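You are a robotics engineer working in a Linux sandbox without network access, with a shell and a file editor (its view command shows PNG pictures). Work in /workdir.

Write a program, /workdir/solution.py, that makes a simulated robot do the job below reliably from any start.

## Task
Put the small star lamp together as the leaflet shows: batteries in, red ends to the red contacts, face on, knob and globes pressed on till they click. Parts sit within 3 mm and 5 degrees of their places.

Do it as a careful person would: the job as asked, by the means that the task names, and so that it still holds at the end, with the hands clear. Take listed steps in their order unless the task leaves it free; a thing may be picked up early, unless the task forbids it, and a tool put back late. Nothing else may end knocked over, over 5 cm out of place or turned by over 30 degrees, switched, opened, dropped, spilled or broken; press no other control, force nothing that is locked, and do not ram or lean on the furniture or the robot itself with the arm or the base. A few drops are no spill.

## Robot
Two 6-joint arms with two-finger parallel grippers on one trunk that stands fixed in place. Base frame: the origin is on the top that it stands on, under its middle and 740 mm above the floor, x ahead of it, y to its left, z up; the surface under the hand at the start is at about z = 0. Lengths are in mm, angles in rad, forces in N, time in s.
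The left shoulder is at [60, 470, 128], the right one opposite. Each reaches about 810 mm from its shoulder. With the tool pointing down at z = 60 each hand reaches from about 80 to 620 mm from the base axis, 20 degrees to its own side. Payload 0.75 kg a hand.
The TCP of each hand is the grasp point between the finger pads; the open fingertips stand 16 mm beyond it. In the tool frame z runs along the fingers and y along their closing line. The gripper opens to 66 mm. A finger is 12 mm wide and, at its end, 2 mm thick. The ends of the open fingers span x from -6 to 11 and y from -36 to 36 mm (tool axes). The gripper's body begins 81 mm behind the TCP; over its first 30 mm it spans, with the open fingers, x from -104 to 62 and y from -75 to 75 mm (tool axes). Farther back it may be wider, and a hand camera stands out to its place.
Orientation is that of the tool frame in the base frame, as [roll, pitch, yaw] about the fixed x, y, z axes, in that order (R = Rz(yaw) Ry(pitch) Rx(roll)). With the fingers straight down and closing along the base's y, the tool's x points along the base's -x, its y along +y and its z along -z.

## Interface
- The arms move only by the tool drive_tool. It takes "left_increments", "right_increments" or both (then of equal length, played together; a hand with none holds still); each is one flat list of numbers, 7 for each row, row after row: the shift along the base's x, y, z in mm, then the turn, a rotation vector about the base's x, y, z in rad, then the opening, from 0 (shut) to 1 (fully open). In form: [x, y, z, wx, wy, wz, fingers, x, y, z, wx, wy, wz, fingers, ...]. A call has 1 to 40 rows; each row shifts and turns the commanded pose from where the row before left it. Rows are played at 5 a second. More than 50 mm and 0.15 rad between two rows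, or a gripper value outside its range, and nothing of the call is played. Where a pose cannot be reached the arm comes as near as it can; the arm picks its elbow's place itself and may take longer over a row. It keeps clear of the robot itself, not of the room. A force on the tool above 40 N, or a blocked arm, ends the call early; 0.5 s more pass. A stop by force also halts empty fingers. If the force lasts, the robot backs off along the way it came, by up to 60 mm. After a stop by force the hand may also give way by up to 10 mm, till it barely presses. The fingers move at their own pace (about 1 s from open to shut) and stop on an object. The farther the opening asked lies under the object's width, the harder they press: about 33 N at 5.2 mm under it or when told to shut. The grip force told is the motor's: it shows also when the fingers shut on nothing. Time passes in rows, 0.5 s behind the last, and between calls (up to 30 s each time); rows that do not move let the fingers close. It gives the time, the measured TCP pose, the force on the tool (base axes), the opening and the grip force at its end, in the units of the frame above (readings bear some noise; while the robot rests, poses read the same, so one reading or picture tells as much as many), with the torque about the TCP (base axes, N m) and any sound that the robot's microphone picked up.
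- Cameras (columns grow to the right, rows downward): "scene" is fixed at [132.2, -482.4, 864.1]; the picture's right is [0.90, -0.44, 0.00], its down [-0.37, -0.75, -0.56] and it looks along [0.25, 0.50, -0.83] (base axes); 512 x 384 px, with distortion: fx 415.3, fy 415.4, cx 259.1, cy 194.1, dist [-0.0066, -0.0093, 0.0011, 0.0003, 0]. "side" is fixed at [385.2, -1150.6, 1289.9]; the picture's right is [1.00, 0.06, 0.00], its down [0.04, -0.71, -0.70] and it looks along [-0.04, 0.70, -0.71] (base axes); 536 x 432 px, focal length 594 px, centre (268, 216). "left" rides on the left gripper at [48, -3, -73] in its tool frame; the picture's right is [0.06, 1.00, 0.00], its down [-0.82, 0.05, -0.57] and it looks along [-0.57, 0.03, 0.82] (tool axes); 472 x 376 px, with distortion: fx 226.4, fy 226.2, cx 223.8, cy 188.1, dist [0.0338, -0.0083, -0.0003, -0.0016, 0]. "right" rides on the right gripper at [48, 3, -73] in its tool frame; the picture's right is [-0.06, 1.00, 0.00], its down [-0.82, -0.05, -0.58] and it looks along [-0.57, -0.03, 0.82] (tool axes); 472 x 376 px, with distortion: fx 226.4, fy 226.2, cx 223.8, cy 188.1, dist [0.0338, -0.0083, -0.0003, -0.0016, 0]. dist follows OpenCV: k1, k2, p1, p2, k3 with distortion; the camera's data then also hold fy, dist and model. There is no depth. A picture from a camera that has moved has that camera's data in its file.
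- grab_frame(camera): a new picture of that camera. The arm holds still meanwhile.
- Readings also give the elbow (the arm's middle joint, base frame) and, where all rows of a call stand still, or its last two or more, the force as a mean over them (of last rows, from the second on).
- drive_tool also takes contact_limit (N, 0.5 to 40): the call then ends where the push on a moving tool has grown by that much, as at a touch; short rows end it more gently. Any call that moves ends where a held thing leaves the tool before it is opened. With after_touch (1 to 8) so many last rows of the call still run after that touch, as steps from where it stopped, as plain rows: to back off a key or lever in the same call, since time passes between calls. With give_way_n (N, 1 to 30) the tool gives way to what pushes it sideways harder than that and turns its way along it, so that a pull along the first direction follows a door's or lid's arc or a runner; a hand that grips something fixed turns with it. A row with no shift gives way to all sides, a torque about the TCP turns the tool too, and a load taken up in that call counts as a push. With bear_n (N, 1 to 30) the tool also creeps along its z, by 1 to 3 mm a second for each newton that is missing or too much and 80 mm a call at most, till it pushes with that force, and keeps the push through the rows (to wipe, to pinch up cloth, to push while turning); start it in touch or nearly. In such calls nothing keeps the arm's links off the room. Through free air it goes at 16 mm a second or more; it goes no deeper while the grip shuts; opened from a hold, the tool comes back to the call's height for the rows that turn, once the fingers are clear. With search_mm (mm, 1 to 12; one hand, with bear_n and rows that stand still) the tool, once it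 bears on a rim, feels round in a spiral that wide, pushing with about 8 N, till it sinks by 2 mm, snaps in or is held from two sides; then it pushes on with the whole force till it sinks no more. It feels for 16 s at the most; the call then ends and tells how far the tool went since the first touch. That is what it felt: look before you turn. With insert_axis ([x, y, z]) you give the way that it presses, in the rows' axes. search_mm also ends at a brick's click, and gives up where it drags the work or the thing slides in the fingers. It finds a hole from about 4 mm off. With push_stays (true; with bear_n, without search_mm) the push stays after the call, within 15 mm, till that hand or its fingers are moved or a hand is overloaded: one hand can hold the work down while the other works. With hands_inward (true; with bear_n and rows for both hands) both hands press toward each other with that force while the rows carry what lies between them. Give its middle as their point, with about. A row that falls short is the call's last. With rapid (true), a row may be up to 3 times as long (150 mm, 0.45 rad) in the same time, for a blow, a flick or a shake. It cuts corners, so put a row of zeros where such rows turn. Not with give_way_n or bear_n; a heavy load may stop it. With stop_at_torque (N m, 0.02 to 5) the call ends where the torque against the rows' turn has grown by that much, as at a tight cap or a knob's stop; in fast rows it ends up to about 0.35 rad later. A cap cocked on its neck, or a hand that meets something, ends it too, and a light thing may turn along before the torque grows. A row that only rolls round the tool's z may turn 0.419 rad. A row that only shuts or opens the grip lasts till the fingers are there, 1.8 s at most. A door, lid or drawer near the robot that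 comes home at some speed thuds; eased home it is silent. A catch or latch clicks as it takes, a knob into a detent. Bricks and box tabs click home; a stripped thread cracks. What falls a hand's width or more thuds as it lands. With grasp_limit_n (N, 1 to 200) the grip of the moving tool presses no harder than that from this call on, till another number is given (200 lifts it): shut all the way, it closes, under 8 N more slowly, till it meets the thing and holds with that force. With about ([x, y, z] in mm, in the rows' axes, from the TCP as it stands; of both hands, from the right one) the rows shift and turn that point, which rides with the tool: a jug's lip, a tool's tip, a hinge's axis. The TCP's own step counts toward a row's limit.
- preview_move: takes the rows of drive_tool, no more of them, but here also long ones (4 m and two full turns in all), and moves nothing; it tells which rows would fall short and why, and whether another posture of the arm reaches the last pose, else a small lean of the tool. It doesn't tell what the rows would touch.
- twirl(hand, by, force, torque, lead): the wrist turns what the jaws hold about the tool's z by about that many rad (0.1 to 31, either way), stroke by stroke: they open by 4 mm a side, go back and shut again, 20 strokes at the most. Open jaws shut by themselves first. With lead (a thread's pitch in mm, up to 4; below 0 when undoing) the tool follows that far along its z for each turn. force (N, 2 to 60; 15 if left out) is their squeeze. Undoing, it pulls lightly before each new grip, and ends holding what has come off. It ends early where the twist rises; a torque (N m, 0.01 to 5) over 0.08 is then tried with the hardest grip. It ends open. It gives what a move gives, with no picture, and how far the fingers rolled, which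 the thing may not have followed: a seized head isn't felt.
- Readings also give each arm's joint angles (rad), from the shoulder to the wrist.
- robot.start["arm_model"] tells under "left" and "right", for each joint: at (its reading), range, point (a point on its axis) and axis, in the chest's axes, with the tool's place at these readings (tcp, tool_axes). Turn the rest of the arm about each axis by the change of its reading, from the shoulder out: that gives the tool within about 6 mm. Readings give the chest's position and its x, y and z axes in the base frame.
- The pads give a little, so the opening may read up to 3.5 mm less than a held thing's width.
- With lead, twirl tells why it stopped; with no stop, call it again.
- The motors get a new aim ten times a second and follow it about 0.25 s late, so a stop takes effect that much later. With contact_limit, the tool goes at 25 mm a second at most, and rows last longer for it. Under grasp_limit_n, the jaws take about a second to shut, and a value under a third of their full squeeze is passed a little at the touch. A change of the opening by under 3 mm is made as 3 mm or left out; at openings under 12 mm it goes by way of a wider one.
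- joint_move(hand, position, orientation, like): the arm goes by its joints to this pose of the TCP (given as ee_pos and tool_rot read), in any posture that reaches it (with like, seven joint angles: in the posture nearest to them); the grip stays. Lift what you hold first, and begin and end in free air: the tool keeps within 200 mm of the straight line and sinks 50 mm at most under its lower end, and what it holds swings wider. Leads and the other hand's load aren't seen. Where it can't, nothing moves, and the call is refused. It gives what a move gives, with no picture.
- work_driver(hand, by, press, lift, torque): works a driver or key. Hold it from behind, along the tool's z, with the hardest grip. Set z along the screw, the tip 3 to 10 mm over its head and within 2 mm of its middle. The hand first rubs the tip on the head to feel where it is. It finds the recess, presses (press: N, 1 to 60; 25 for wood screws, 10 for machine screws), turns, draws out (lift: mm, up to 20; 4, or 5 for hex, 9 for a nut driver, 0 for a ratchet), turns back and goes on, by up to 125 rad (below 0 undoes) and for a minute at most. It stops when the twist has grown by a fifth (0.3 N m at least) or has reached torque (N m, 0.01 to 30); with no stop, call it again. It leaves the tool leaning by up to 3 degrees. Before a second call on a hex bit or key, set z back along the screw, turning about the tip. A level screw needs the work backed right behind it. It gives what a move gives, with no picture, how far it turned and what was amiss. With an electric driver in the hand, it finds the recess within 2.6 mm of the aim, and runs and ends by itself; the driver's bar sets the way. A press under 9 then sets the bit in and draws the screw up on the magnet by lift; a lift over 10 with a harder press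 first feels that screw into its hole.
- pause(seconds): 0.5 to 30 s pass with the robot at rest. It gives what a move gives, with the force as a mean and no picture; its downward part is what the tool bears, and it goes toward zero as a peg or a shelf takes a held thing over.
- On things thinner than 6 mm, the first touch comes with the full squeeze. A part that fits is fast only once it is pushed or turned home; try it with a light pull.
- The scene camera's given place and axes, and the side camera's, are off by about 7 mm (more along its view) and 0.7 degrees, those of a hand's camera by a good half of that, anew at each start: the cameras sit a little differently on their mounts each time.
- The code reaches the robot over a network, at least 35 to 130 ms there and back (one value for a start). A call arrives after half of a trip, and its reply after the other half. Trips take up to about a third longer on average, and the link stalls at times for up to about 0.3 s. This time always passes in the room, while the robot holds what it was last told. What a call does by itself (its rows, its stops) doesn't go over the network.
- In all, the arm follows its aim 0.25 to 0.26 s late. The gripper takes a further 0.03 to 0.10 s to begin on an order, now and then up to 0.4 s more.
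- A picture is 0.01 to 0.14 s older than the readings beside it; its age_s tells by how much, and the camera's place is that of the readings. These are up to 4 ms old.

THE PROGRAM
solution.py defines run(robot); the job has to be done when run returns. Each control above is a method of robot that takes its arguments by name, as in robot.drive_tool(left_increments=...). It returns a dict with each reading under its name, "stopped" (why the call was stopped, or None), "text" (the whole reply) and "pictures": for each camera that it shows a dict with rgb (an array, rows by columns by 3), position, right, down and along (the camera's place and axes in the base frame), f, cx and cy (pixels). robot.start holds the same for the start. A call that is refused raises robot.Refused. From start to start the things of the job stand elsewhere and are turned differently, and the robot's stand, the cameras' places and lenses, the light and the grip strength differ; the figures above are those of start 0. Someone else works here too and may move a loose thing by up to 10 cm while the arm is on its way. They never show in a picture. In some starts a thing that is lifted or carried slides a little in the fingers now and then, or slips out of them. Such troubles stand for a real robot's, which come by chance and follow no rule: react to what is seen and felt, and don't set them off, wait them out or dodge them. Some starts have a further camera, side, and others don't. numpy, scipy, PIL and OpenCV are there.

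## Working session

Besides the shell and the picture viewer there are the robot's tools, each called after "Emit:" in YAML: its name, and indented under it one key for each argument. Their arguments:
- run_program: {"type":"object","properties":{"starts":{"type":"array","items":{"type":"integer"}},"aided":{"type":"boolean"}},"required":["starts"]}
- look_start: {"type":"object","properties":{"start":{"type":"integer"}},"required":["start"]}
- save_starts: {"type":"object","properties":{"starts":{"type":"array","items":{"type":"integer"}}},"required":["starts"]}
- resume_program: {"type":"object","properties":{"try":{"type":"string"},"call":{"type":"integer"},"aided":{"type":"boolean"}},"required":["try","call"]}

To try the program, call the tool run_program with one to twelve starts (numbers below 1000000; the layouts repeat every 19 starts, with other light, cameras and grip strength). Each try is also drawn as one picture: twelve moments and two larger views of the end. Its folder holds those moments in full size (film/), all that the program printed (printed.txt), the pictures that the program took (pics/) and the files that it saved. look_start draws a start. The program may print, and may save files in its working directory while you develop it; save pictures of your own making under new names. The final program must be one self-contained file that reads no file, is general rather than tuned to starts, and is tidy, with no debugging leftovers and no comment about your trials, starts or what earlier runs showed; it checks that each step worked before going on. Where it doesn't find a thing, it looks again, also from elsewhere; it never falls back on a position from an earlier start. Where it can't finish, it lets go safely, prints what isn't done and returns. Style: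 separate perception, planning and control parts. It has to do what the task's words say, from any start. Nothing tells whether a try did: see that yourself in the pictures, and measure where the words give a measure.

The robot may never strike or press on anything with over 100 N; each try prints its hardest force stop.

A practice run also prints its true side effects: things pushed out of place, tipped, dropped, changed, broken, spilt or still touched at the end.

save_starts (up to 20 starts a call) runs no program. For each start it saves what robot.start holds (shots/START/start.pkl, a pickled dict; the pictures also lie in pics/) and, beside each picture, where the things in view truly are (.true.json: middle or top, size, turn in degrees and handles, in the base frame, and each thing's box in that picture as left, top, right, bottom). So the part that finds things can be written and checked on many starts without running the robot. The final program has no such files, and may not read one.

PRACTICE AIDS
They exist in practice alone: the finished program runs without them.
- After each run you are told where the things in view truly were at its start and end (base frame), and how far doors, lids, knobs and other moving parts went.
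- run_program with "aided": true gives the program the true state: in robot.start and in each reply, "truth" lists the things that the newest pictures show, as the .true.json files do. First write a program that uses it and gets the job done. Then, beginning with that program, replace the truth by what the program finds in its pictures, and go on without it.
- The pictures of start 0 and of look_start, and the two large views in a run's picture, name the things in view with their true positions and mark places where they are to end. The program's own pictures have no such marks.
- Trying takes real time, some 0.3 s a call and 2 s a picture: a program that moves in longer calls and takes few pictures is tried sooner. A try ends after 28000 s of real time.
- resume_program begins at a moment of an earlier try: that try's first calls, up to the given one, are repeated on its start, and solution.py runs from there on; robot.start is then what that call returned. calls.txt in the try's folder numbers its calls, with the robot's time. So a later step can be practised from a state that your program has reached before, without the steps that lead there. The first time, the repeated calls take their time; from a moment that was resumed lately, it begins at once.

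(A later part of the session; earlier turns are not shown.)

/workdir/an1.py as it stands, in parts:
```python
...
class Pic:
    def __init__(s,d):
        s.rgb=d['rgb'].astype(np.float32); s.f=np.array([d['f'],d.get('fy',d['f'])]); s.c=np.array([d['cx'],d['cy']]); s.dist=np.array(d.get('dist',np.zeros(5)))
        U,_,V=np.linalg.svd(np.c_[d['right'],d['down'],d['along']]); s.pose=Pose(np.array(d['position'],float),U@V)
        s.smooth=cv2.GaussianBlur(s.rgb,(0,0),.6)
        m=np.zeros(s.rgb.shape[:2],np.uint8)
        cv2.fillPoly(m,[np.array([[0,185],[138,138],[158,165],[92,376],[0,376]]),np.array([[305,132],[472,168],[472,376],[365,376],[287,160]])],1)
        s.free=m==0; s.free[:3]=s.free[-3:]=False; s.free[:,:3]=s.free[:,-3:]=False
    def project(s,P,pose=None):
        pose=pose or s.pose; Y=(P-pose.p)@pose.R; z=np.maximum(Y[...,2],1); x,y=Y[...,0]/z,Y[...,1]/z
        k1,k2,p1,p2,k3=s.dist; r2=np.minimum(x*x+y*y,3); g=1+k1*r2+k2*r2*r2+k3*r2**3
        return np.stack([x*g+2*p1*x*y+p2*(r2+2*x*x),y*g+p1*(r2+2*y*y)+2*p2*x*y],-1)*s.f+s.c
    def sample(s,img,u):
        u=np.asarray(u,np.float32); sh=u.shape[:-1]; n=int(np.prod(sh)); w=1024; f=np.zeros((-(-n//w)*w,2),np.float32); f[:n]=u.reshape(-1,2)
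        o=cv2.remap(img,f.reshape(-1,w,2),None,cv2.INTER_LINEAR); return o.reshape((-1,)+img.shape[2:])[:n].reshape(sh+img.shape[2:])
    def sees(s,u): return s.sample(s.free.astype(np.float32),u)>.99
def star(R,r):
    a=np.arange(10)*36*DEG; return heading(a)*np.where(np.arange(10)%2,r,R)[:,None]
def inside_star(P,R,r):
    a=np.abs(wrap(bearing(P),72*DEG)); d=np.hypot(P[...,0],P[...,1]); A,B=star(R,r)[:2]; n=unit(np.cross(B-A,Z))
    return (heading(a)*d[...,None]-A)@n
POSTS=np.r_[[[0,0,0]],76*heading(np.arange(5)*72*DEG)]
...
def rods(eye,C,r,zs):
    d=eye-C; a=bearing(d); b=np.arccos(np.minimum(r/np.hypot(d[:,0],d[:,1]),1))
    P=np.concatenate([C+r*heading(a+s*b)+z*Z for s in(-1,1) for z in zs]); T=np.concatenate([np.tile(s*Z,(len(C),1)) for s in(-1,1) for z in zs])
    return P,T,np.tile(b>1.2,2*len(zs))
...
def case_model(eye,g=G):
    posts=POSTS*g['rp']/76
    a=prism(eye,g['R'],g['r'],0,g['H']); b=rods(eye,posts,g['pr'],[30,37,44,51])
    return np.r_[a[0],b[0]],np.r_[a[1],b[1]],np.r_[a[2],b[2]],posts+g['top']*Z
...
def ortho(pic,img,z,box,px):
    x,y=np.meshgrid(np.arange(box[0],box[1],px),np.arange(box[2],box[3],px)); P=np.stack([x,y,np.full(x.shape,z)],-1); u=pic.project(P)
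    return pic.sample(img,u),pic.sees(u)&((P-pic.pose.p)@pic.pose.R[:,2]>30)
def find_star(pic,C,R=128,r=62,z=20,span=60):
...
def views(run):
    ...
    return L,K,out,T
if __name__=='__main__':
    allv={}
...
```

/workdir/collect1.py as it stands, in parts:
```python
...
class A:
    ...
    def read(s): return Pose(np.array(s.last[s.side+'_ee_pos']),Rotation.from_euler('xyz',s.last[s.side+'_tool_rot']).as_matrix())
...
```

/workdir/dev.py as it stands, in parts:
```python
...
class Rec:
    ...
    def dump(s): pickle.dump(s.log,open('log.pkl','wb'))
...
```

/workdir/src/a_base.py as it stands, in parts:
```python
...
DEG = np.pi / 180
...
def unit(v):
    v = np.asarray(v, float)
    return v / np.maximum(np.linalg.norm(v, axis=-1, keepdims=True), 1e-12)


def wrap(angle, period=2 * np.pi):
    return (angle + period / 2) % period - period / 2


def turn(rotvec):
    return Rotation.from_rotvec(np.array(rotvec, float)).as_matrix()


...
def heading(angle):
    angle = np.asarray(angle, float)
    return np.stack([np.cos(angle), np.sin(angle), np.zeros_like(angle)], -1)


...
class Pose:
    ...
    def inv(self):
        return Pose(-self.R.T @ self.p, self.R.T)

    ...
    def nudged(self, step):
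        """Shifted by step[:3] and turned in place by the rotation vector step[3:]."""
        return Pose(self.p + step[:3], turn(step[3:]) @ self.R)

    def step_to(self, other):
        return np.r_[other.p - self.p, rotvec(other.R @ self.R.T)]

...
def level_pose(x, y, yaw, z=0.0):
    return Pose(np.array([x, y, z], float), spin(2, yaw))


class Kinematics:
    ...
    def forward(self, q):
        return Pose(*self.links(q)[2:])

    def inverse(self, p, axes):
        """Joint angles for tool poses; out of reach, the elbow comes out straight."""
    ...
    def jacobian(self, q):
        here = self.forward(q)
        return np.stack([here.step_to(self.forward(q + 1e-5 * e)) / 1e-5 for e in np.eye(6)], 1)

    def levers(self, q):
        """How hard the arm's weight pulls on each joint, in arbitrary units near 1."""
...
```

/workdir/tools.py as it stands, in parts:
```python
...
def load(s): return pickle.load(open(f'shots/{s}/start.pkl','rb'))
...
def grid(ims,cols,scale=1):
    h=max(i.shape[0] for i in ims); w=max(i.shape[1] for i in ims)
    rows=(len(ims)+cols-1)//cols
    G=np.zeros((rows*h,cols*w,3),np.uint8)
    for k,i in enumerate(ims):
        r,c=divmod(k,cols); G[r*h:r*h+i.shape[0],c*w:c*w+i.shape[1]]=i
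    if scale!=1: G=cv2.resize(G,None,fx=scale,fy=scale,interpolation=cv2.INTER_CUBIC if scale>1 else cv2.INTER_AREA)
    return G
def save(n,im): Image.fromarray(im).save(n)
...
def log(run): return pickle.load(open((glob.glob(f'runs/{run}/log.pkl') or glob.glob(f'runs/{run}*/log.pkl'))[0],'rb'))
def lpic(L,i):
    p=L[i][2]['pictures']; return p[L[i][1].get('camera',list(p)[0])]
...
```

```bash
cd /workdir && cat > an1v.py <<'EOF'
from an1 import *
A=pickle.load(open('an1.pkl','rb'))
ims=[]
for s,i in [(0,30),(0,64),(0,86),(1,54),(13,38),(13,64)]:
    L,K,V,T=views('006_start%d'%s); pic=[v for v in V if v['i']==i][0]['pic']; f=[v for v in A[s][1] if v['i']==i][0]['fit']
    a=cv2.resize((255*(pic.rgb/255)**.7).astype(np.uint8),None,fx=2,fy=2,interpolation=cv2.INTER_CUBIC)
    P,T,ok,D=case_model(f['pose'].p)
    for u in pic.project(np.r_[P[ok],D],f['pose']): cv2.circle(a,tuple(np.round(u*2+.5).astype(int)),1,(0,255,0),-1)
    c=pic.project(np.array([[0,0,20.]]),f['pose'])[0]*2; x=int(np.clip(c[0]-270,0,944-540)); y=int(np.clip(c[1]-270,0,752-540))
    ims.append(a[y:y+540,x:x+540])
save('v/a.png',grid(ims,3))
EOF
python3 an1v.py
```

```text
(no output)
```

View /workdir/v/a.png

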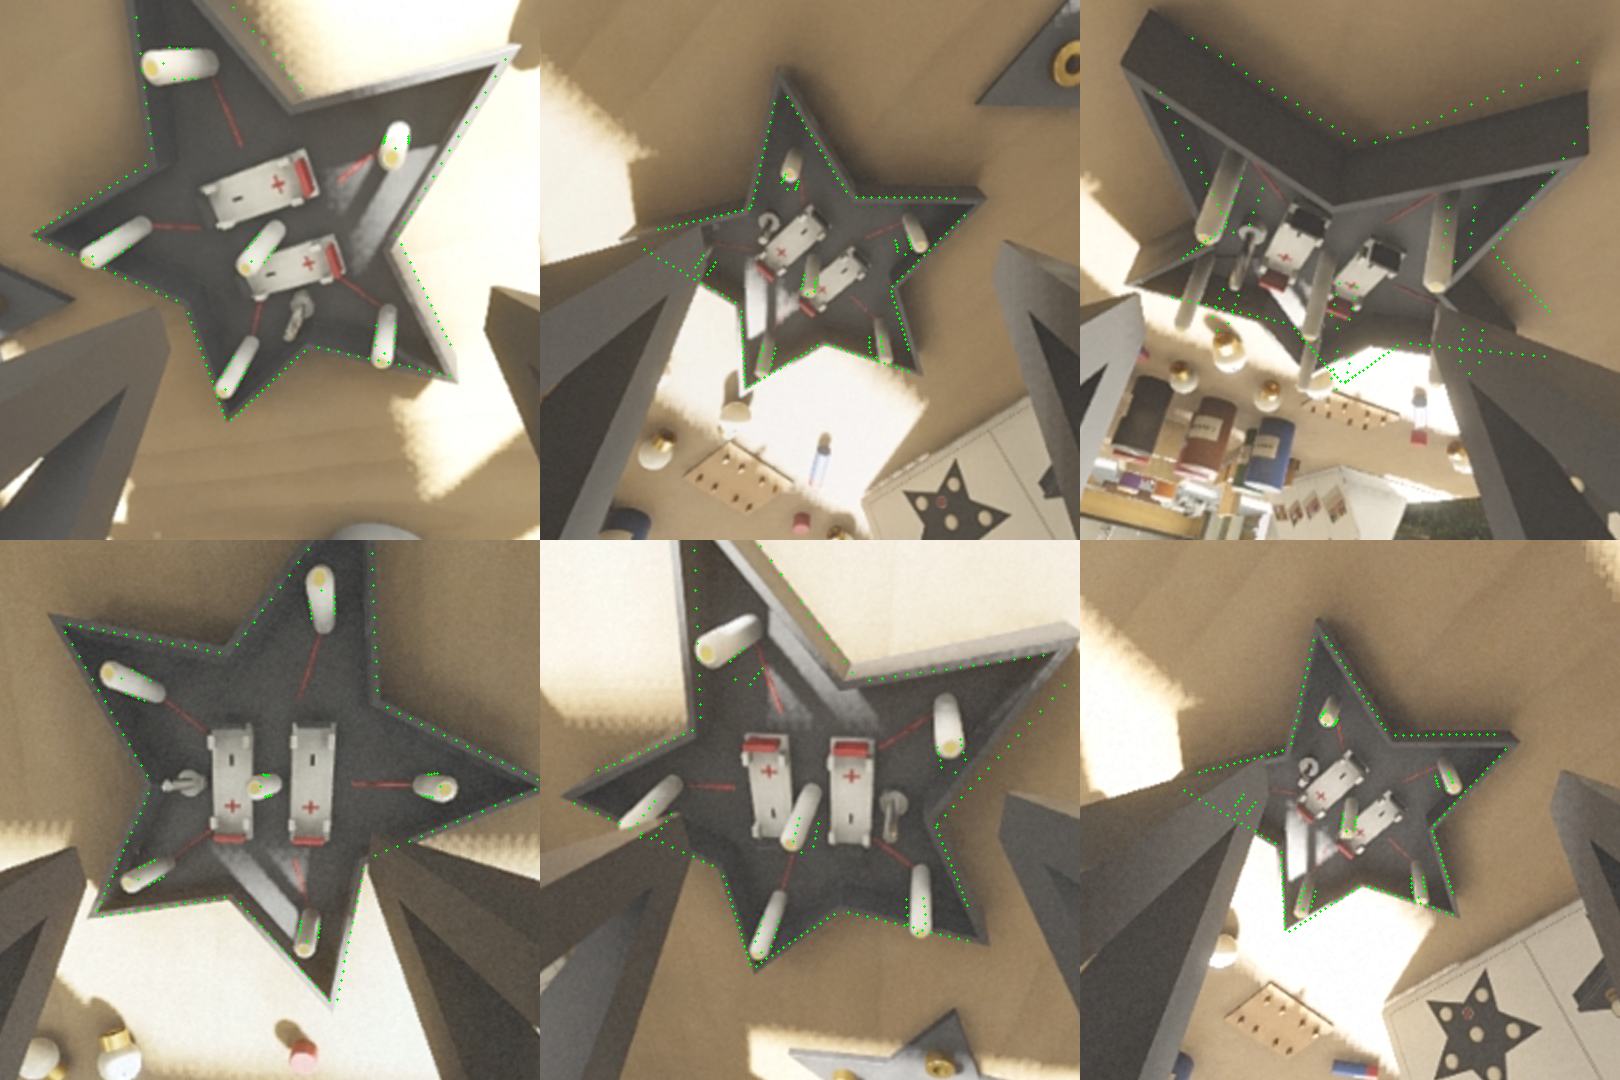

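```bash
cd /workdir && cat > an2.py <<'EOF'
from an1 import *
L=log('004'); poses=pickle.load(open('ba3.pkl','rb')); C=np.array([303,-30,0])
ims=[]
sel=sorted(poses,key=lambda i:np.linalg.norm(poses[i][1]-C))[:12]
for i in sel:
    pic=Pic(lpic(L,i)); R,c=poses[i]; pic.pose=Pose(c-C,R)
    o,ok=ortho(pic,pic.rgb,9.8,[-60,40,-45,45],.25); o=(255*(o/255)**.75).astype(np.uint8).copy()
    for x in range(-60,41,10): cv2.line(o,((x+60)*4,0),((x+60)*4,5),(0,255,0)); 
    for y in range(-40,41,10): cv2.line(o,(0,(y+45)*4),(5,(y+45)*4),(0,255,0))
    cv2.putText(o,'%d %s'%(i,np.round(c-C).astype(int)),(10,350),0,.5,(0,255,0))
    ims.append(o)
save('v/a.png',grid(ims,4))
EOF
python3 an2.py
```

```text
(no output)
```

View /workdir/v/a.png

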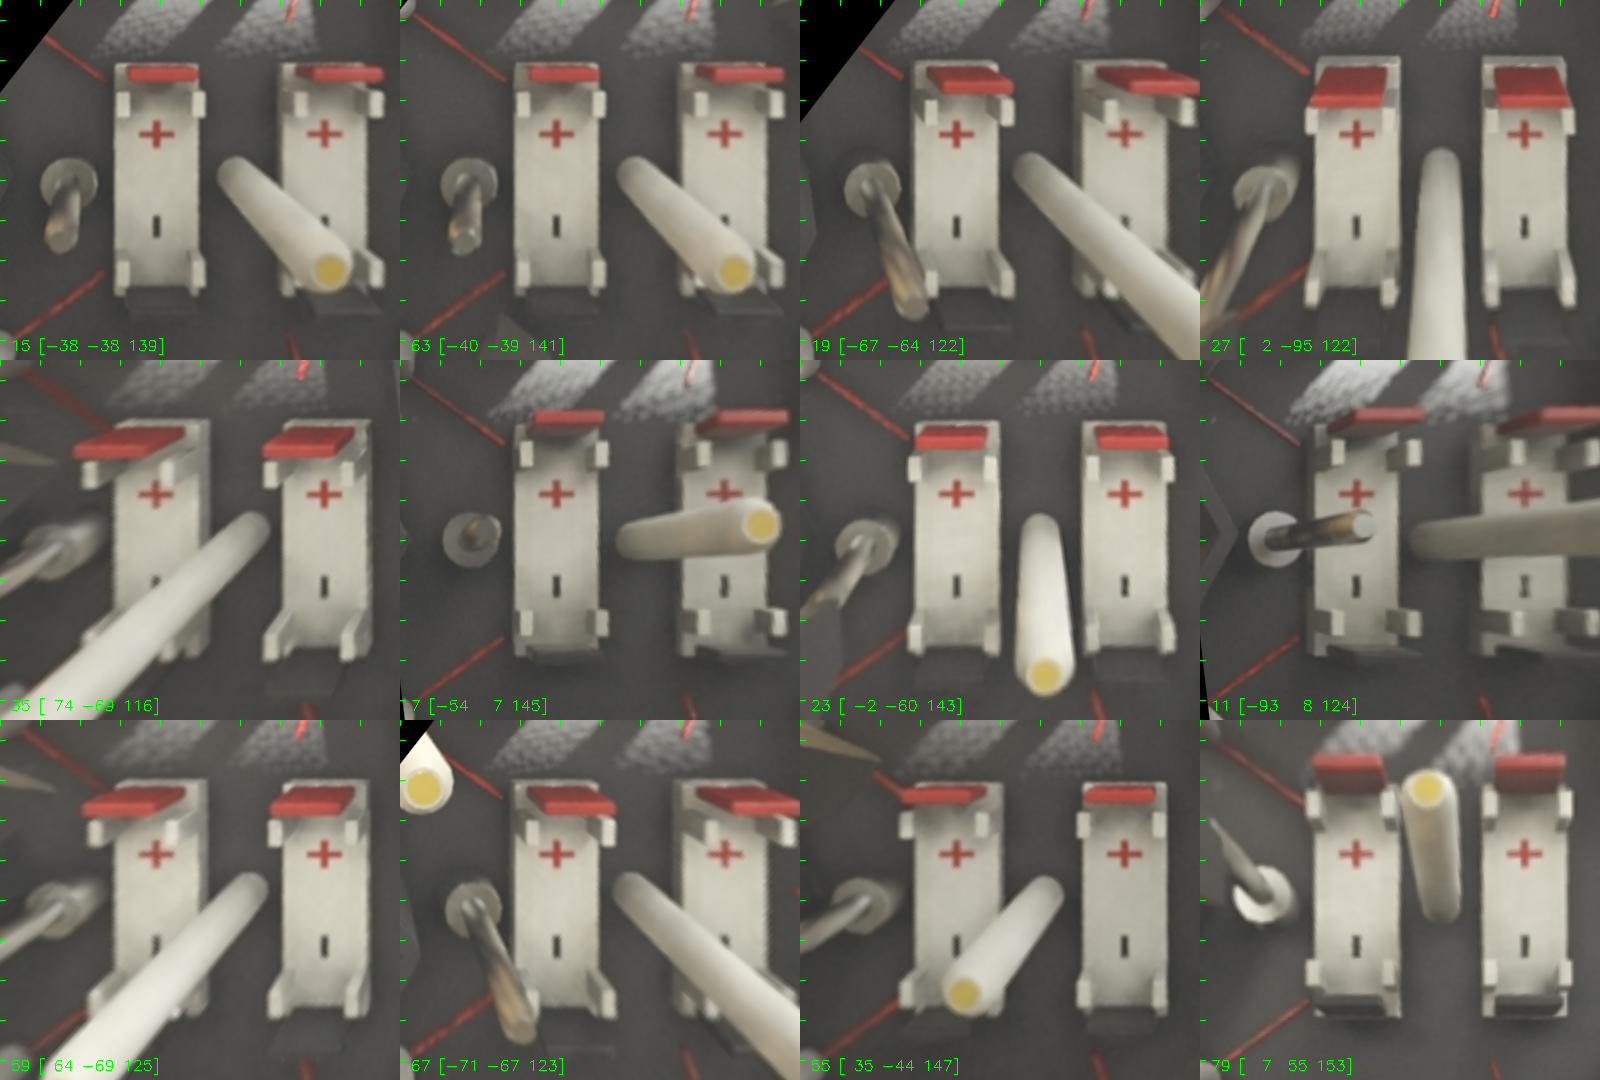

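```bash
cd /workdir && cat > an3.py <<'EOF'
from an1 import *
G0=dict(R=128.,r=62.,H=29.7,wall=3.,rp=76.,pr=4.9,top=58.,disc=3.1,hx=21.,hw=10.3,hz=9.8)
def inset(R,r,d):
    A,B=star(R,r)[:2]; n=unit(np.cross(B-A,Z)); k=1-d/(A@n); return R*k,r*k
def outline(R,r,z,n=12):
    A=star(R,r); B=np.roll(A,-1,0); t=np.linspace(.06,.94,n)[None,:,None]
    return (A[:,None]+(B-A)[:,None]*t).reshape(-1,3)+z*Z,np.repeat(unit(B-A),n,0)
def circles(C,r,n=8):
    a=np.arange(n)*2*np.pi/n; return (C[:,None]+r*heading(a)).reshape(-1,3),np.tile(heading(a+np.pi/2),(len(C),1))
def case_edges(eye,g):
    posts=POSTS*g['rp']/76; out=[]
    out.append(outline(g['R'],g['r'],g['H'])+(0,))
    out.append(outline(g['R'],g['r'],0)+(1,))
    out.append(outline(*inset(g['R'],g['r'],g['wall']),g['H'],8)+(2,))
    out.append(rods(eye,posts,g['pr'],[12,20,28,36,44,52])[:2]+(3,))
    out.append(circles(posts+g['top']*Z,g['disc'],6)+(4,))
    out.append((np.array([[s*g['hx']+t*g['hw'],y,g['hz']] for s in(-1,1) for t in(-1,1) for y in(-12,-6,0,6,12)]),np.array([t*Y for s in(-1,1) for t in(-1,1) for y in range(5)]),5))
    return np.concatenate([o[0] for o in out]),np.concatenate([o[1] for o in out]),np.concatenate([np.full(len(o[0]),o[2]) for o in out])
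def visible(eye,P,T,K,g):
    posts=POSTS*g['rp']/76; d=unit(eye-P); Q=P[:,None]+d[:,None]*np.arange(1.5,110,2)[:,None]
    s=inside_star(Q,g['R'],g['r']); hid=((s<-.2)&(s>-g['wall']+.2)&(Q[...,2]<g['H'])).any(1)
    dp=np.linalg.norm(Q[...,None,:2]-posts[:,:2],axis=-1); own=np.linalg.norm(P[:,None,:2]-posts[:,:2],axis=-1)<6
    hid|=((dp<g['pr']+1)&(Q[...,2,None]<g['top'])&~own[:,None]).any((1,2))
    facing=(np.cross(T,Z)*d).sum(1)
    hid|=(K==0)&(facing>0)|(K==5)&(facing>0.03)|(K==1)&(facing<0.08)|(K==3)&(d[:,2]>.985)|(K==4)&(d[:,2]<.6)
    return ~hid
def profiles(pic,pose,P,T,reach,step):
    u=pic.project(P,pose); t=unit(pic.project(P+.1*T,pose)-u); n=np.c_[t[:,1],-t[:,0]]
    s=np.arange(-reach,reach+1e-6,step); q=u[:,None]+n[:,None]*s[None,:,None]
    f=lambda o: sum(pic.sample(pic.smooth,q+(o*n+k*t)[:,None]) for k in(-.8,0,.8))/3
    a,b=f(-.5),f(.5); gr=np.linalg.norm(b-a,axis=2)/((a+b).mean(2)/2+40)
    e=np.array([1e-2]*3+[1e-4]*3); J=np.stack([((pic.project(P,pose.nudged(np.eye(6)[i]*e[i]))-u)*n).sum(1)/e[i] for i in range(6)],1)
    return u,n,s,gr*pic.sees(q),J
def coarse(pic,pose,g,cov,rng,reaches=(14,8,4)):
    p0=pose; info=np.linalg.inv(cov)
    for reach in reaches:
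        P,T,K=case_edges(pose.p,g); ok=visible(pose.p,P,T,K,g)&pic.sees(pic.project(P,pose))
        if ok.sum()<20: return pose
        u,n,s,gr,J=profiles(pic,pose,P[ok],T[ok],reach+4,.5); st=gr/(gr+.08); st=st-ndimage.uniform_filter1d(st,15,axis=1)*.7
        mean=np.zeros(6); C=np.linalg.inv(info+J.T@J/len(J)/(reach/3)**2); off=p0.step_to(pose)
        for it in range(7):
            blur=max(.5,np.sqrt(np.trace(J@C@J.T)/len(J))/3.5); S=ndimage.gaussian_filter1d(st,blur*2,axis=1)
            D=mean+rng.standard_normal((500,6))@np.linalg.cholesky(C).T; j=np.clip(np.round((D@J.T-s[0])*2).astype(int),0,len(s)-1)
            sc=S[np.arange(len(J)),j].sum(1)-.1*(((D+off)@info)*(D+off)).sum(1); E=D[np.argsort(-sc)[:40]]; mean=E.mean(0); C=.75*np.cov(E.T)+.25*C
        pose=pose.nudged(mean)
    return pose
def fine(pic,pose,g,cov,reaches=(2,1.5,1.5)):
    p0=pose; info=np.linalg.inv(cov)
    for reach in reaches:
        eye=pose.p; P,T,K=case_edges(eye,g); ok=visible(eye,P,T,K,g)&pic.sees(pic.project(P,pose)); idx=np.nonzero(ok)[0]
        if ok.sum()<20: return None
        u,n,s,gr,J=profiles(pic,pose,P[ok],T[ok],reach+.5,.25)
        peak=(gr[:,1:-1]>=gr[:,:-2])&(gr[:,1:-1]>gr[:,2:])&(gr[:,1:-1]>.05); j=(peak*gr[:,1:-1]*np.exp(-s[1:-1]**2/reach**2)).argmax(1)+1; k=np.arange(len(j))
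        hit=peak[k,j-1]; a,b,c=gr[k,j-1],gr[k,j],gr[k,j+1]; off=s[j]+.125*(a-c)/np.minimum(a-2*b+c,-1e-9)
        off=np.where(hit,off,0); d=np.zeros(6); o=p0.step_to(pose)
        for it in range(5):
            r=J@d-off; w=hit/(1+(r/.5)**2); H=J.T@(J*w[:,None]); d=np.linalg.solve(H+info,J.T@(w*off)-info@o)
        pose=pose.nudged(d)
    return dict(pose=pose,H=H,good=int((hit&(abs(r)<.7)).sum()),seen=len(r),idx=idx[hit],q=(u+n*off[:,None])[hit],n=n[hit],eye=eye,r=r[hit],K=K[idx[hit]])
COV=np.diag(np.array([30.]*3+[.08]*3)**2)
if __name__=='__main__':
    A=pickle.load(open('an1.pkl','rb')); rng=np.random.default_rng(0)
    for s in A:
        L,K,V,T=views('006_start%d'%s); C=A[s][3]; line=''
        for v,o in zip(V,A[s][1]):
            pic=v['pic']; o['fit']=None
            if o['sc']>.2 and o['i']<94:
                sc,c,yaw=find_star(pic,C); lamp=level_pose(*c,yaw); best=None
                for k in range(2):
                    f=fine(pic,coarse(pic,lamp.inv()@pic.pose,G0,COV,rng),G0,COV)
                    if f and (best is None or f['good']>best['good']): best=f
                o['fit']=best
                if best: line+=' %d:%d/%d'%(v['i'],100*best['good']/best['seen'],best['seen'])
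        if s in(0,1,13,16): print(s,line)
    pickle.dump(A,open('an3.pkl','wb'))
EOF
time python3 an3.py
```

```text
0  3:67/280 5:68/238 7:76/96 15:69/147 17:80/111 21:64/62 23:20/153 30:71/269 32:75/240 34:83/235 36:65/232 38:70/268 40:73/269 42:74/235 44:74/233 46:72/261 48:71/245 50:67/263 52:72/283 54:71/252 56:65/246 62:82/136 64:68/256 66:74/259 68:74/220 70:76/250 72:73/277 74:75/245 76:76/239 78:66/210 80:71/238 82:68/251 84:70/224 86:63/214 88:60/263 90:72/234 92:65/233
1  3:70/252 21:79/161 30:73/237 32:76/256 34:73/250 36:80/231 38:74/279 40:77/270 42:80/252 44:74/264 46:73/236 48:72/229 50:72/270 52:67/256 54:74/274 56:63/258 60:49/183 62:54/281 64:61/217 66:61/287 68:62/231 70:65/206 72:65/261 74:67/258 76:59/254 78:60/221 80:63/236 82:60/252 84:55/214 86:57/228 88:63/225 90:57/238 92:56/241
13  3:62/306 5:62/234 7:80/80 15:65/164 17:75/101 21:21/157 30:69/255 32:70/257 34:77/222 36:66/225 38:68/270 40:76/262 42:70/234 44:74/239 46:68/229 48:66/245 50:68/219 52:72/256 54:60/235 56:69/229 62:81/137 64:74/259 66:73/252 68:71/225 70:74/251 72:73/302 74:76/250 76:73/246 78:75/215 80:73/237 82:66/252 84:65/232 86:66/213 88:70/247 90:71/230 92:75/239
16  3:76/197 30:78/240 32:84/245 34:84/231 36:81/249 38:76/280 40:82/247 42:80/232 44:75/228 46:73/248 48:77/228 50:75/229 52:79/230 54:80/209 56:77/243 60:51/182 62:52/261 64:53/243 66:54/273 68:64/225 70:61/234 72:61/249 74:61/222 76:50/276 78:54/250 80:46/257 82:47/259 84:55/273 86:46/259 88:61/239 90:57/231 92:53/258
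real	1m42.484s
user	3m9.873s
sys	0m1.642s
```

```bash
cd /workdir && cat > an4.py <<'EOF'
import os; os.environ['OMP_NUM_THREADS']='1'; os.environ['OPENBLAS_NUM_THREADS']='1'
from an3 import *
A=pickle.load(open('an3.pkl','rb'))
names=['R','r','H','wall','pr','top','disc','hx','hw','hz']
for s in A:
  L,K,V,T=views('006_start%d'%s)
  for side in('right','left'):
    W=[(v['pic'],o['fit']) for v,o in zip(V,A[s][1]) if o['fit'] and v['side']==side and o['fit']['good']>.45*o['fit']['seen'] and o['fit']['seen']>150]
    x=np.r_[[G0[n] for n in names],0,0,0,0]; e=np.r_[np.full(len(names),1e-2),1e-2,1e-2,1e-2,1e-4]; n=len(x); f0,c0,d0=W[0][0].f.copy(),W[0][0].c.copy(),W[0][0].dist.copy()
    def setx(pic,x): pic.f=f0+x[-4]; pic.c=c0+x[-3:-1]; pic.dist=d0+[x[-1],0,0,0,0]; return dict(G0,**dict(zip(names,x)))
    for it in range(3):
        H=np.eye(n)*1e-3; b=np.zeros(n); rs=[]
        for k,(pic,f) in enumerate(W):
            f=fine(pic,f['pose'],setx(pic,x),COV,(1.5,1.5)); W[k]=(pic,f)
            def res(x,d):
                P=case_edges(f['eye'],setx(pic,x))[0][f['idx']]; return ((pic.project(P,f['pose'].nudged(d))-f['q'])*f['n']).sum(1)
            r=res(x,np.zeros(6)); Jx=np.stack([(res(x+np.eye(n)[i]*e[i],np.zeros(6))-r)/e[i] for i in range(n)],1); Jd=np.stack([(res(x,np.eye(6)[i]*1e-4)-r)/1e-4 for i in range(6)],1)
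            w=1/(1+(r/.5)**2); Jx=Jx-Jd@np.linalg.solve(Jd.T@(Jd*w[:,None]),Jd.T@(Jx*w[:,None])); H+=Jx.T@(Jx*w[:,None]); b-=Jx.T@(w*r); rs.append(r)
        x=x+1.3*np.linalg.solve(H,b)
    print(s,side[0],len(W),x[:-1],round(x[-1],4),np.median(abs(np.concatenate(rs))).round(2),flush=True)
EOF
time python3 an4.py
```

```text
0 r 16 [127.42  61.76  29.45   3.56   5.14  58.67   2.91  20.99  10.78  10.07   0.57  -0.71  -0.36] 0.0023 0.2
0 l 15 [127.44  61.69  29.9    3.53   5.11  58.3    3.35  21.01  10.76  10.51  -1.69  -0.35  -0.9 ] -0.003 0.19
1 r 16 [127.26  61.77  29.27   3.57   5.14  58.57   2.86  20.97  10.75   9.75   0.66  -0.63  -0.23] 0.0033 0.18
1 l 17 [127.    61.61  30.05   3.45   5.27  58.64   3.52  21.01  11.02  10.7   -1.73  -0.4   -0.98] -0.004 0.24
2 r 16 [126.68  61.66  29.46   3.46   5.34  58.64   2.76  21.    11.04  10.15   0.81  -0.58  -1.74] 0.0109 0.26
2 l 14 [127.37  61.69  29.93   3.48   5.02  58.37   3.33  20.99  10.66  10.2   -1.18  -0.3    0.06] -0.0045 0.17
5 r 15 [126.9   61.65  29.05   3.5    5.32  58.45   2.9   20.99  11.03   9.73   1.48  -0.74   0.29] 0.0051 0.22
5 l 17 [127.29  61.67  29.91   3.49   5.08  58.38   3.41  20.99  10.74  10.4   -1.28  -0.47  -1.03] -0.002 0.17
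6 r 16 [127.25  61.74  29.44   3.55   5.15  58.56   2.84  20.98  10.78   9.99   0.59  -0.63  -0.5 ] 0.0034 0.2
6 l 15 [127.34  61.69  29.84   3.49   5.12  58.35   3.4   20.99  10.76  10.42  -1.67  -0.36  -0.67] -0.0041 0.19
8 r 16 [126.83  61.55  29.32   3.45   5.46  58.84   2.91  21.01  11.22  10.23   0.72  -0.82  -1.04] 0.0082 0.29
8 l 15 [127.38  61.68  29.9    3.52   5.13  58.43   3.4   21.    10.82  10.3   -1.82  -0.48  -0.7 ] -0.0048 0.19
11 r 16 [127.29  61.75  29.53   3.53   5.1   58.55   2.92  21.05  10.7    9.96  -0.53  -0.57  -1.53] 0.0047 0.18
11 l 16 [127.37  61.71  29.88   3.53   5.13  58.44   3.53  21.01  10.81  10.44  -1.79  -0.38  -0.59] -0.0046 0.19
13 r 17 [127.2   61.79  29.43   3.56   5.16  58.48   2.82  21.    10.78  10.04   0.41  -0.66  -0.98] 0.0052 0.2
13 l 15 [127.35  61.68  29.96   3.49   5.1   58.54   3.51  21.02  10.76  10.37  -1.73  -0.22  -0.46] -0.0054 0.18
15 r 16 [126.9   61.72  29.04   3.58   5.37  58.47   2.85  20.96  11.11   9.65   1.32  -0.63  -0.39] 0.0063 0.24
15 l 16 [127.26  61.68  29.93   3.5    5.36  58.61   3.55  21.03  11.11  10.83  -3.58  -0.39  -1.24] -0.0059 0.29
16 r 15 [127.43  61.78  29.31   3.59   5.05  58.43   2.77  20.99  10.69   9.55   0.43  -0.53   0.27] -0.001 0.16
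16 l 17 [126.86  61.57  29.79   3.46   5.39  58.73   3.18  21.07  11.26   9.84  -0.94  -0.2   -0.64] 0.0021 0.28
17 r 16 [127.16  61.72  29.35   3.54   5.16  58.57   2.84  20.99  10.82   9.72   1.05  -0.6   -0.17] 0.0044 0.19
17 l 17 [127.17  61.64  30.01   3.46   5.09  58.55   3.48  20.97  10.71  10.59  -1.24  -0.46  -0.68] -0.0027 0.17
18 r 17 [126.96  61.63  29.12   3.52   5.39  58.65   2.87  20.98  11.09   9.89   1.84  -0.52   0.18] 0.0052 0.31
18 l 15 [127.16  61.64  30.15   3.52   5.35  58.73   3.58  21.02  11.12  11.08  -3.4   -0.53  -1.42] -0.0056 0.28
real	0m38.440s
user	0m37.417s
sys	0m1.000s
```

```bash
cd /workdir && python3 - <<'EOF'
s=open('an1.py').read()
s=s.replace("s.c=np.array([d['cx'],d['cy']])","s.c=np.array([d['cx'],d['cy']])-.5")
s=s.replace("s.smooth=cv2.GaussianBlur(s.rgb,(0,0),.6)","s.smooth=cv2.GaussianBlur(s.rgb,(0,0),.6); s.light=cv2.GaussianBlur((s.rgb/255)**2.4,(0,0),.6)")
open('an1.py','w').write(s)
s=open('an3.py').read()
s=s.replace("pic.sample(pic.smooth,q+(o*n+k*t)[:,None])","pic.sample(pic.light,q+(o*n+k*t)[:,None])")
s=s.replace("gr=np.linalg.norm(b-a,axis=2)/((a+b).mean(2)/2+40)","gr=np.linalg.norm(b-a,axis=2); level=(a+b).mean(2)/2; gr=gr/(3*(level.mean(1,keepdims=True) if step<.4 else ndimage.uniform_filter1d(level,9,axis=1))+.04)")
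open('an3.py','w').write(s)
EOF
sed -i 's/^for s in A:/for s in [0,2,8,15,16,18]:/' an4.py; time python3 an4.py
```

```text
0 r 16 [127.82  61.82  29.79   3.51   4.69  58.32   2.95  20.99  10.25   9.8    0.21  -0.27  -0.05] 0.0012 0.18
0 l 15 [127.57  61.66  30.2    3.41   4.82  58.34   3.24  20.99  10.29  10.05   0.04   0.32   0.25] -0.0005 0.16
2 r 16 [127.48  61.76  29.91   3.45   4.65  58.43   2.93  20.99  10.26   9.89  -0.01  -0.01  -0.87] 0.0042 0.22
2 l 14 [127.57  61.67  30.1    3.4    4.81  58.29   3.17  20.97  10.28  10.13  -0.18   0.1    0.57] -0.0022 0.16
8 r 16 [127.81  61.82  29.78   3.49   4.62  58.4    2.96  21.    10.25   9.75   0.4   -0.09  -0.48] 0.0034 0.22
8 l 15 [127.58  61.65  30.21   3.39   4.82  58.49   3.24  20.96  10.27  10.14  -0.04   0.16   0.24] -0.0013 0.16
15 r 16 [127.79  61.85  29.65   3.51   4.64  58.35   2.89  20.97  10.29   9.53   0.97   0.21  -0.1 ] 0.0025 0.19
15 l 16 [127.86  61.71  30.36   3.45   4.81  58.57   3.35  21.    10.28  10.35  -0.19   0.13   0.02] -0.001 0.21
16 r 15 [127.9   61.87  29.59   3.56   4.68  58.28   2.89  21.    10.25   9.49   0.55   0.23   0.77] -0.0013 0.16
16 l 17 [127.66  61.67  30.81   3.44   4.75  58.99   3.14  21.01  10.28  10.54   0.03   0.14   0.27] 0.0007 0.23
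18 r 17 [127.62  61.75  29.8    3.48   4.63  58.43   2.95  20.99  10.23   9.66   0.73   0.14   0.35] 0.0014 0.25
18 l 15 [127.68  61.62  30.47   3.41   4.85  58.61   3.31  20.98  10.28  10.45  -0.2    0.18  -0.35] -0.0003 0.18
real	0m19.366s
user	0m18.315s
sys	0m1.037s
```

```bash
cd /workdir && cat > an5.py <<'EOF'
import os; os.environ['OMP_NUM_THREADS']='1'; os.environ['OPENBLAS_NUM_THREADS']='1'
from an3 import *
G0.update(R=127.7,r=61.75,H=30.,wall=3.45,pr=4.75,top=58.4,disc=3.1,hw=10.25,hz=10.)
A=pickle.load(open('an3.pkl','rb'))
for s in A:
  L,K,V,T=views('006_start%d'%s)
  for v,o in zip(V,A[s][1]):
    if o['fit']:
        o['fit']=fine(v['pic'],o['fit']['pose'],G0,COV,(1.5,1.5,1.2))
        if o['fit']['good']<.45*o['fit']['seen']: o['fit']=None
pickle.dump(A,open('an5.pkl','wb'))
EOF
python3 an5.py; cat > an6.py <<'EOF'
import os; os.environ['OMP_NUM_THREADS']='1'; os.environ['OPENBLAS_NUM_THREADS']='1'
from an1 import *
A=pickle.load(open('an5.pkl','rb'))
def nominal(side):
    s=1 if side=='right' else -1
    U,_,V=np.linalg.svd(np.array([[-.06*s,-.82,-.572],[1,-.05*s,-.03*s],[0,-.572,.82]])); return Pose(np.array([48,3.*s,-73]),U@V)
def cal(s,mode,src='pose',show=False):
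    K,V,T,C=A[s]; W=[v for v in V if v['fit']]
    for v in W:
        k=K[v['side']]; v['qp']=k.inverse(v['tool'].p,v['tool'].R); v['qp']=v['q']+wrap(v['qp']-v['q']); v['qq']={'pose':v['qp'],'q':v['q'],'mean':(v['qp']+v['q'])/2}[src]; v['lev']=k.levers(v['qq'])
        v['S']=np.linalg.cholesky(np.linalg.inv(np.linalg.inv(v['fit']['H'])*.4**2+np.diag(np.array([.2]*3+[.001]*3)**2))).T
    n=24; sig=np.r_[[.05]*6,[5]*3,[.01]*3,[.02 if 'g' in mode else 1e-6]*6,[3 if 'b' in mode else 1e-4]*3,[.01 if 'b' in mode else 1e-6]*3]
    def err(x,v):
        y=x[4+n*(v['side']=='left'):][:n]; k=K[v['side']]; lamp=level_pose(x[0],x[1],x[2],x[3])
        t=k.forward(v['qq']+y[:6]+y[12:18]*v['lev']); t=Pose(turn(y[21:24])@(t.p-k.shoulder)+k.shoulder+y[18:21],turn(y[21:24])@t.R)
        return v['fit']['pose'].step_to(lamp.inv()@t@nominal(v['side']).nudged(y[6:12]))
    f=lambda x: np.r_[np.concatenate([v['S']@err(x,v) for v in W]),x[4:]/np.r_[sig,sig],x[3]/2]
    x=np.r_[C[:2],0,0,np.zeros(2*n)]; sc=np.r_[1,1,.01,1,sig,sig]
    for it in range(4):
        r=f(x); J=np.stack([(f(x+np.eye(len(x))[i]*sc[i]*1e-3)-r)*1e3 for i in range(len(x))],1); w=np.ones(len(r))
        if it>1: w[:6*len(W)]=1/(1+(r[:6*len(W)]/3)**2)
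        x=x-sc*np.linalg.solve(J.T@(J*w[:,None]),J.T@(w*r))
    r=f(x)[:6*len(W)]; E=np.array([err(x,v) for v in W])
    # error at a point 100 mm in front of the camera
    D=np.array([e[:3]+np.cross(e[3:],v['fit']['pose'].R[:,2]*np.linalg.norm(v['fit']['pose'].p)) for e,v in zip(E,W)])
    print(s,mode,src,'chi %.2f'%np.sqrt(np.mean(np.minimum(r**2,25))),'med',np.median(abs(D),0),np.degrees(np.median(abs(E[:,3:]),0)),'lamp',x[:2]-C[:2],round(x[2]/DEG,2),round(x[3],2))
    if show:
        for i in(0,1):
            y=x[4+n*i:][:n]; print('    ','rl'[i],y[:6]/DEG,y[6:9],y[9:12]/DEG,y[13:17]/DEG if 'g' in mode else '',(y[18:21],y[21:]/DEG) if 'b' in mode else '')
    return x,W,E,D
if __name__=='__main__':
    for s in(0,2,8):
        for src in('pose','q'): cal(s,'',src)
        cal(s,'g',show=True); cal(s,'gb',show=True)
EOF
time python3 an6.py
```

```text
0  pose chi 1.41 med [0.17 0.2  0.38] [0.1  0.11 0.03] lamp [6.14 3.11] 0.32 -0.65
0  q chi 4.78 med [18.95 51.37 17.43] [2.27 2.56 1.1 ] lamp [112.22  16.16] -16.33 -3.25
0 g pose chi 1.38 med [0.19 0.19 0.36] [0.1  0.1  0.03] lamp [6.91 3.03] 0.28 -1.29
     r [ 0.05  0.41 -0.58  0.76 -2.32  2.97] [-0.66 -0.15  7.21] [-0.14 -0.27  0.12] [-0.07  0.17  0.06  0.11] 
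     l [-0.34  0.9  -0.47  2.95 -0.43 -0.06] [ 4.22  0.38 -0.72] [-0.44 -0.   -0.01] [-0.08  0.19  0.    0.18] 
0 gb pose chi 1.04 med [0.13 0.12 0.22] [0.08 0.07 0.03] lamp [5.66 3.32] 0.51 0.15
     r [ 0.18 -0.19 -0.06  0.67 -2.28  2.89] [-0.63 -0.2   6.04] [-0.15 -0.29  0.12] [-0.05 -0.24 -0.15 -0.  ] (array([ 0.01,  0.58, -0.29]), array([-0.27,  0.32,  0.01]))
     l [-0.33  0.64  0.12  2.64 -0.39 -0.31] [ 3.96  0.59 -1.16] [-0.35  0.04 -0.02] [ 0.04 -0.1   0.07  0.07] (array([-0.01, -0.58, -0.04]), array([-0.01, -0.63, -0.01]))
2  pose chi 1.21 med [0.17 0.2  0.24] [0.08 0.13 0.05] lamp [-5.47  1.73] 0.24 -0.53
2  q chi 4.84 med [15.55 37.62 11.95] [2.81 4.03 1.24] lamp [96.47 -4.93] -20.13 -3.58
2 g pose chi 1.16 med [0.13 0.17 0.2 ] [0.06 0.1  0.05] lamp [-4.83  1.7 ] 0.22 -1.63
     r [ 0.69  0.34 -0.95 -1.09  1.18 -1.96] [-1.21 -3.13  2.68] [ 0.26 -0.32 -0.04] [-0.03  0.51  0.14  0.22] 
     l [-1.03  0.31 -0.11  3.49  1.42 -0.88] [-2.07  1.08  3.8 ] [ 0.1  -0.31 -0.05] [-0.06  0.26  0.14  0.23] 
2 gb pose chi 0.98 med [0.13 0.13 0.17] [0.07 0.09 0.04] lamp [-4.3   1.58] 0.2 -0.11
     r [ 0.56 -0.28 -0.05 -1.23  1.22 -2.05] [-1.09 -3.23  1.49] [ 0.26 -0.37 -0.05] [ 0.01 -0.16  0.02  0.08] (array([ 0.02,  1.78, -0.52]), array([-0.12,  0.34,  0.02]))
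     l [-0.86 -0.06  0.25  3.49  1.45 -0.73] [-1.99  1.26  3.44] [ 0.11 -0.34 -0.04] [0.04 0.12 0.2  0.11] (array([-0.02, -1.78,  0.76]), array([-0.02,  0.01, -0.03]))
8  pose chi 1.22 med [0.18 0.2  0.29] [0.1  0.1  0.04] lamp [-1.15 -0.05] -0.08 -0.01
8  q chi 4.78 med [13.96 44.35 15.93] [1.98 2.8  1.5 ] lamp [120.31  -5.4 ] -18.57 -4.86
8 g pose chi 1.19 med [0.19 0.17 0.28] [0.1  0.08 0.04] lamp [-1.53  0.23] -0.07 0.52
     r [-0.9   0.02  1.11  2.1   0.82 -1.28] [-0.63  2.   -5.19] [ 0.29  0.   -0.07] [-0.01 -1.11 -0.16  0.07] 
     l [-0.24 -0.51  0.55  0.48 -0.23  0.21] [-1.94 -4.53 -4.56] [ 0.04 -0.45  0.06] [ 0.07 -0.11  0.06 -0.03] 
8 gb pose chi 1.09 med [0.1  0.11 0.21] [0.08 0.06 0.04] lamp [-1.41  0.08] -0.14 -0.28
     r [-0.86  0.12  0.76  2.2   0.84 -1.2 ] [-0.62  2.05 -5.12] [ 0.29  0.   -0.07] [-0.03 -0.87 -0.21  0.07] (array([ 0.07, -0.76, -0.59]), array([-0.12, -0.14, -0.03]))
     l [-0.26 -0.11  0.51  0.56 -0.37  0.26] [-1.9  -4.65 -3.3 ] [ 0.01 -0.46  0.06] [ 0.01 -0.15  0.23  0.19] (array([-0.07,  0.76,  1.21]), array([-0.2 ,  0.09, -0.01]))
real	0m13.410s
user	0m13.367s
sys	0m0.040s
```

```bash
cd /workdir && cat > an7.py <<'EOF'
from an6 import *
R={}
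for s in A: R[s]=cal(s,'gb',show=True)
pickle.dump({s:R[s][0] for s in R},open('an7.pkl','wb'))
# residual regression: joint-space residual against direction of last motion
X=[];Yv=[]
for s in A:
    x,W,E,D=R[s]; K,V,T,C=A[s]
    for v,e in zip(W,E):
        prev=[u for u in V if u['i']==v['i']-2 and u['side']==v['side']]
        if not prev: continue
        k=K[v['side']]; q0=k.inverse(prev[0]['tool'].p,prev[0]['tool'].R); sg=np.sign(wrap(v['qp']-q0))
        J=k.jacobian(v['qp']); t=k.forward(v['qp']); r=(t@nominal(v['side'])).p-t.p; J[:3]+=np.cross(J[3:].T,r).T
        X.append(v['S']@(J*sg)); Yv.append(v['S']@e)
X=np.concatenate(X);Yv=np.concatenate(Yv); b=np.linalg.lstsq(X,np.clip(Yv,-4,4),rcond=None)[0]; print('backlash deg',np.round(b/DEG,3),Yv.std(),(Yv-X@b).std())
EOF
time python3 an7.py | sed 's/array//g'
```

```text
0 gb pose chi 1.04 med [0.13 0.12 0.22] [0.08 0.07 0.03] lamp [5.66 3.32] 0.51 0.15
     r [ 0.18 -0.19 -0.06  0.67 -2.28  2.89] [-0.63 -0.2   6.04] [-0.15 -0.29  0.12] [-0.05 -0.24 -0.15 -0.  ] (([ 0.01,  0.58, -0.29]), ([-0.27,  0.32,  0.01]))
     l [-0.33  0.64  0.12  2.64 -0.39 -0.31] [ 3.96  0.59 -1.16] [-0.35  0.04 -0.02] [ 0.04 -0.1   0.07  0.07] (([-0.01, -0.58, -0.04]), ([-0.01, -0.63, -0.01]))
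1 gb pose chi 0.83 med [0.07 0.15 0.16] [0.09 0.06 0.03] lamp [-0.89 -1.49] 0.23 0.26
     r [ 0.62 -0.34 -0.04 -1.77  0.39 -1.11] [ 4.22  5.31 -3.58] [-0.14 -0.24 -0.1 ] [ 0.06 -0.28 -0.05  0.02] (([-0.15, -0.34, -0.57]), ([-0.32,  0.19,  0.02]))
     l [ 1.58 -0.6  -0.32 -4.    1.08 -0.99] [-5.66 -1.46  5.47] [-0.21 -0.58 -0.02] [0.07 0.22 0.08 0.01] (([ 0.15,  0.34, -0.02]), ([-0.31,  0.57,  0.06]))
2 gb pose chi 0.98 med [0.13 0.13 0.17] [0.07 0.09 0.04] lamp [-4.3   1.58] 0.2 -0.11
     r [ 0.56 -0.28 -0.05 -1.23  1.22 -2.05] [-1.09 -3.23  1.49] [ 0.26 -0.37 -0.05] [ 0.01 -0.16  0.02  0.08] (([ 0.02,  1.78, -0.52]), ([-0.12,  0.34,  0.02]))
     l [-0.86 -0.06  0.25  3.49  1.45 -0.73] [-1.99  1.26  3.44] [ 0.11 -0.34 -0.04] [0.04 0.12 0.2  0.11] (([-0.02, -1.78,  0.76]), ([-0.02,  0.01, -0.03]))
5 gb pose chi 0.80 med [0.14 0.08 0.17] [0.08 0.07 0.03] lamp [ 3.18 -1.25] 0.11 0.1
     r [ 0.61 -0.01  0.11 -1.67 -0.98  1.59] [ 2.9  -3.55  3.81] [-0.12 -0.05  0.1 ] [-0.02 -0.3   0.01 -0.01] (([-0.1 ,  0.16, -0.87]), ([-0.19,  0.04,  0.02]))
     l [ 0.83 -0.4   0.48 -2.13 -1.1  -0.99] [0.74 0.88 4.01] [ 0.06 -0.1  -0.05] [ 0.05 -0.11  0.07  0.11] (([ 0.1 , -0.16,  0.65]), ([-0.19,  0.16,  0.03]))
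6 gb pose chi 0.76 med [0.17 0.09 0.14] [0.07 0.06 0.02] lamp [0.82 2.53] 0.68 -0.17
     r [ 0.61 -0.38  0.49 -0.27 -1.39 -1.04] [-6.2   1.08  5.57] [ 0.23 -0.02 -0.06] [ 0.   -0.68 -0.08  0.09] (([-0.09,  0.28, -0.79]), ([-0.11,  0.42,  0.02]))
     l [ 0.74  0.07  0.4  -0.26  0.81 -0.48] [-1.78 -1.65  0.59] [-0.03 -0.19  0.  ] [0.08 0.2  0.26 0.1 ] (([ 0.09, -0.28,  1.18]), ([-0.26, -0.25,  0.03]))
8 gb pose chi 1.09 med [0.1  0.11 0.21] [0.08 0.06 0.04] lamp [-1.41  0.08] -0.14 -0.28
     r [-0.86  0.12  0.76  2.2   0.84 -1.2 ] [-0.62  2.05 -5.12] [ 0.29  0.   -0.07] [-0.03 -0.87 -0.21  0.07] (([ 0.07, -0.76, -0.59]), ([-0.12, -0.14, -0.03]))
     l [-0.26 -0.11  0.51  0.56 -0.37  0.26] [-1.9  -4.65 -3.3 ] [ 0.01 -0.46  0.06] [ 0.01 -0.15  0.23  0.19] (([-0.07,  0.76,  1.21]), ([-0.2 ,  0.09, -0.01]))
11 gb pose chi 0.92 med [0.11 0.18 0.13] [0.07 0.07 0.03] lamp [-0.84 -4.8 ] -0.51 -0.86
     r [ 0.98 -0.02  0.88 -5.39  0.57 -0.67] [ 3.22  0.15 -0.91] [-0.04  0.36 -0.03] [-0.04 -0.33  0.05  0.16] (([-0.03,  2.27,  1.66]), ([-0.21,  0.1 ,  0.04]))
     l [-0.6   0.23  0.7   0.44 -1.4   0.98] [ 0.35  2.23 -1.31] [-0.23 -0.2   0.01] [-0.01 -0.47  0.09  0.17] (([ 0.03, -2.27,  0.28]), ([-0.16, -0.15, -0.02]))
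13 gb pose chi 0.72 med [0.08 0.13 0.13] [0.06 0.08 0.04] lamp [-2.92  0.54] 0.28 -0.19
     r [ 1.09  0.62  0.4  -2.71  0.41  0.6 ] [-4.36 -3.31  1.35] [-0.06 -0.28  0.06] [ 0.01 -0.54  0.02  0.19] (([-0.07,  1.2 ,  0.3 ]), ([-0.15, -0.53,  0.04]))
     l [-0.01 -0.18  0.01  0.93  1.58  0.73] [ 3.76 -6.04 -2.39] [-0.37 -0.08  0.09] [0.08 0.1  0.21 0.01] (([ 0.07, -1.2 ,  0.14]), ([-0.16,  0.15, -0.  ]))
15 gb pose chi 1.09 med [0.15 0.15 0.21] [0.1  0.09 0.04] lamp [-9.22  3.92] 0.24 -0.57
     r [-0.44 -0.11  0.58  1.96  2.03  0.94] [-3.08 -2.58  4.42] [ 0.34 -0.09  0.06] [ 0.03 -0.3  -0.01  0.08] (([ 0.09,  0.92, -0.13]), ([ 0.09, -0.1 , -0.02]))
     l [-0.95  0.32 -0.96  4.03  2.74  3.32] [ 3.84 -6.29 -6.64] [ 0.05 -0.23  0.2 ] [0.12 1.48 0.75 0.01] (([-0.09, -0.92,  1.42]), ([-0.5 , -0.29, -0.04]))
16 gb pose chi 0.82 med [0.11 0.15 0.07] [0.05 0.06 0.03] lamp [-7.31  2.15] 0.21 -0.21
     r [ 0.61 -0.48  0.2  -1.61  1.25 -1.6 ] [-7.11 -0.31  9.6 ] [ 0.13  0.15 -0.07] [0.07 0.15 0.13 0.1 ] (([-0.02,  2.24,  1.14]), ([-0.05,  0.29,  0.02]))
     l [-0.25 -0.26 -0.52  2.06  2.57 -3.37] [ 2.29 -0.81 -5.88] [-0.06 -0.43 -0.13] [ 0.12  0.57  0.12 -0.06] (([ 0.02, -2.24, -0.67]), ([ 0.14,  0.11, -0.01]))
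17 gb pose chi 0.73 med [0.12 0.12 0.12] [0.05 0.06 0.03] lamp [-0.72 -1.62] 0.19 0.32
     r [ 0.45 -0.13  0.08 -1.17  0.06 -3.03] [-4.25  0.23 -0.18] [ 0.19 -0.53 -0.13] [ 0.04 -0.24 -0.02  0.14] (([-0.13, -0.82, -0.41]), ([-0.12,  0.07,  0.02]))
     l [ 1.55 -0.12  0.34 -4.42 -0.11 -0.13] [-1.17 -3.04 -1.46] [-0.21 -0.58  0.03] [ 0.07  0.22 -0.14 -0.06] (([ 0.13,  0.82, -0.3 ]), ([-0.2 , -0.27,  0.06]))
18 gb pose chi 1.10 med [0.15 0.16 0.32] [0.15 0.11 0.04] lamp [-1.42  2.8 ] 0.27 0.06
     r [-0.64 -0.07  0.62  2.85  0.09  1.72] [-1.21 -1.23 -3.44] [-0.25  0.51  0.08] [ 0.02 -0.77 -0.06  0.14] (([ 0.07, -0.69, -0.87]), ([ 0.24,  0.06, -0.03]))
     l [-0.47 -0.22  0.18  2.27  0.59  2.41] [-1.05  4.59  4.2 ] [ 0.21 -0.23  0.05] [0.05 0.17 0.2  0.2 ] (([-0.07,  0.69,  0.73]), ([-0.07,  0.05, -0.02]))
backlash deg [-0.   -0.   -0.   -0.    0.   -0.01] 1.433792247986778 1.4326054199903477
real	0m13.402s
user	0m13.339s
sys	0m0.060s
```

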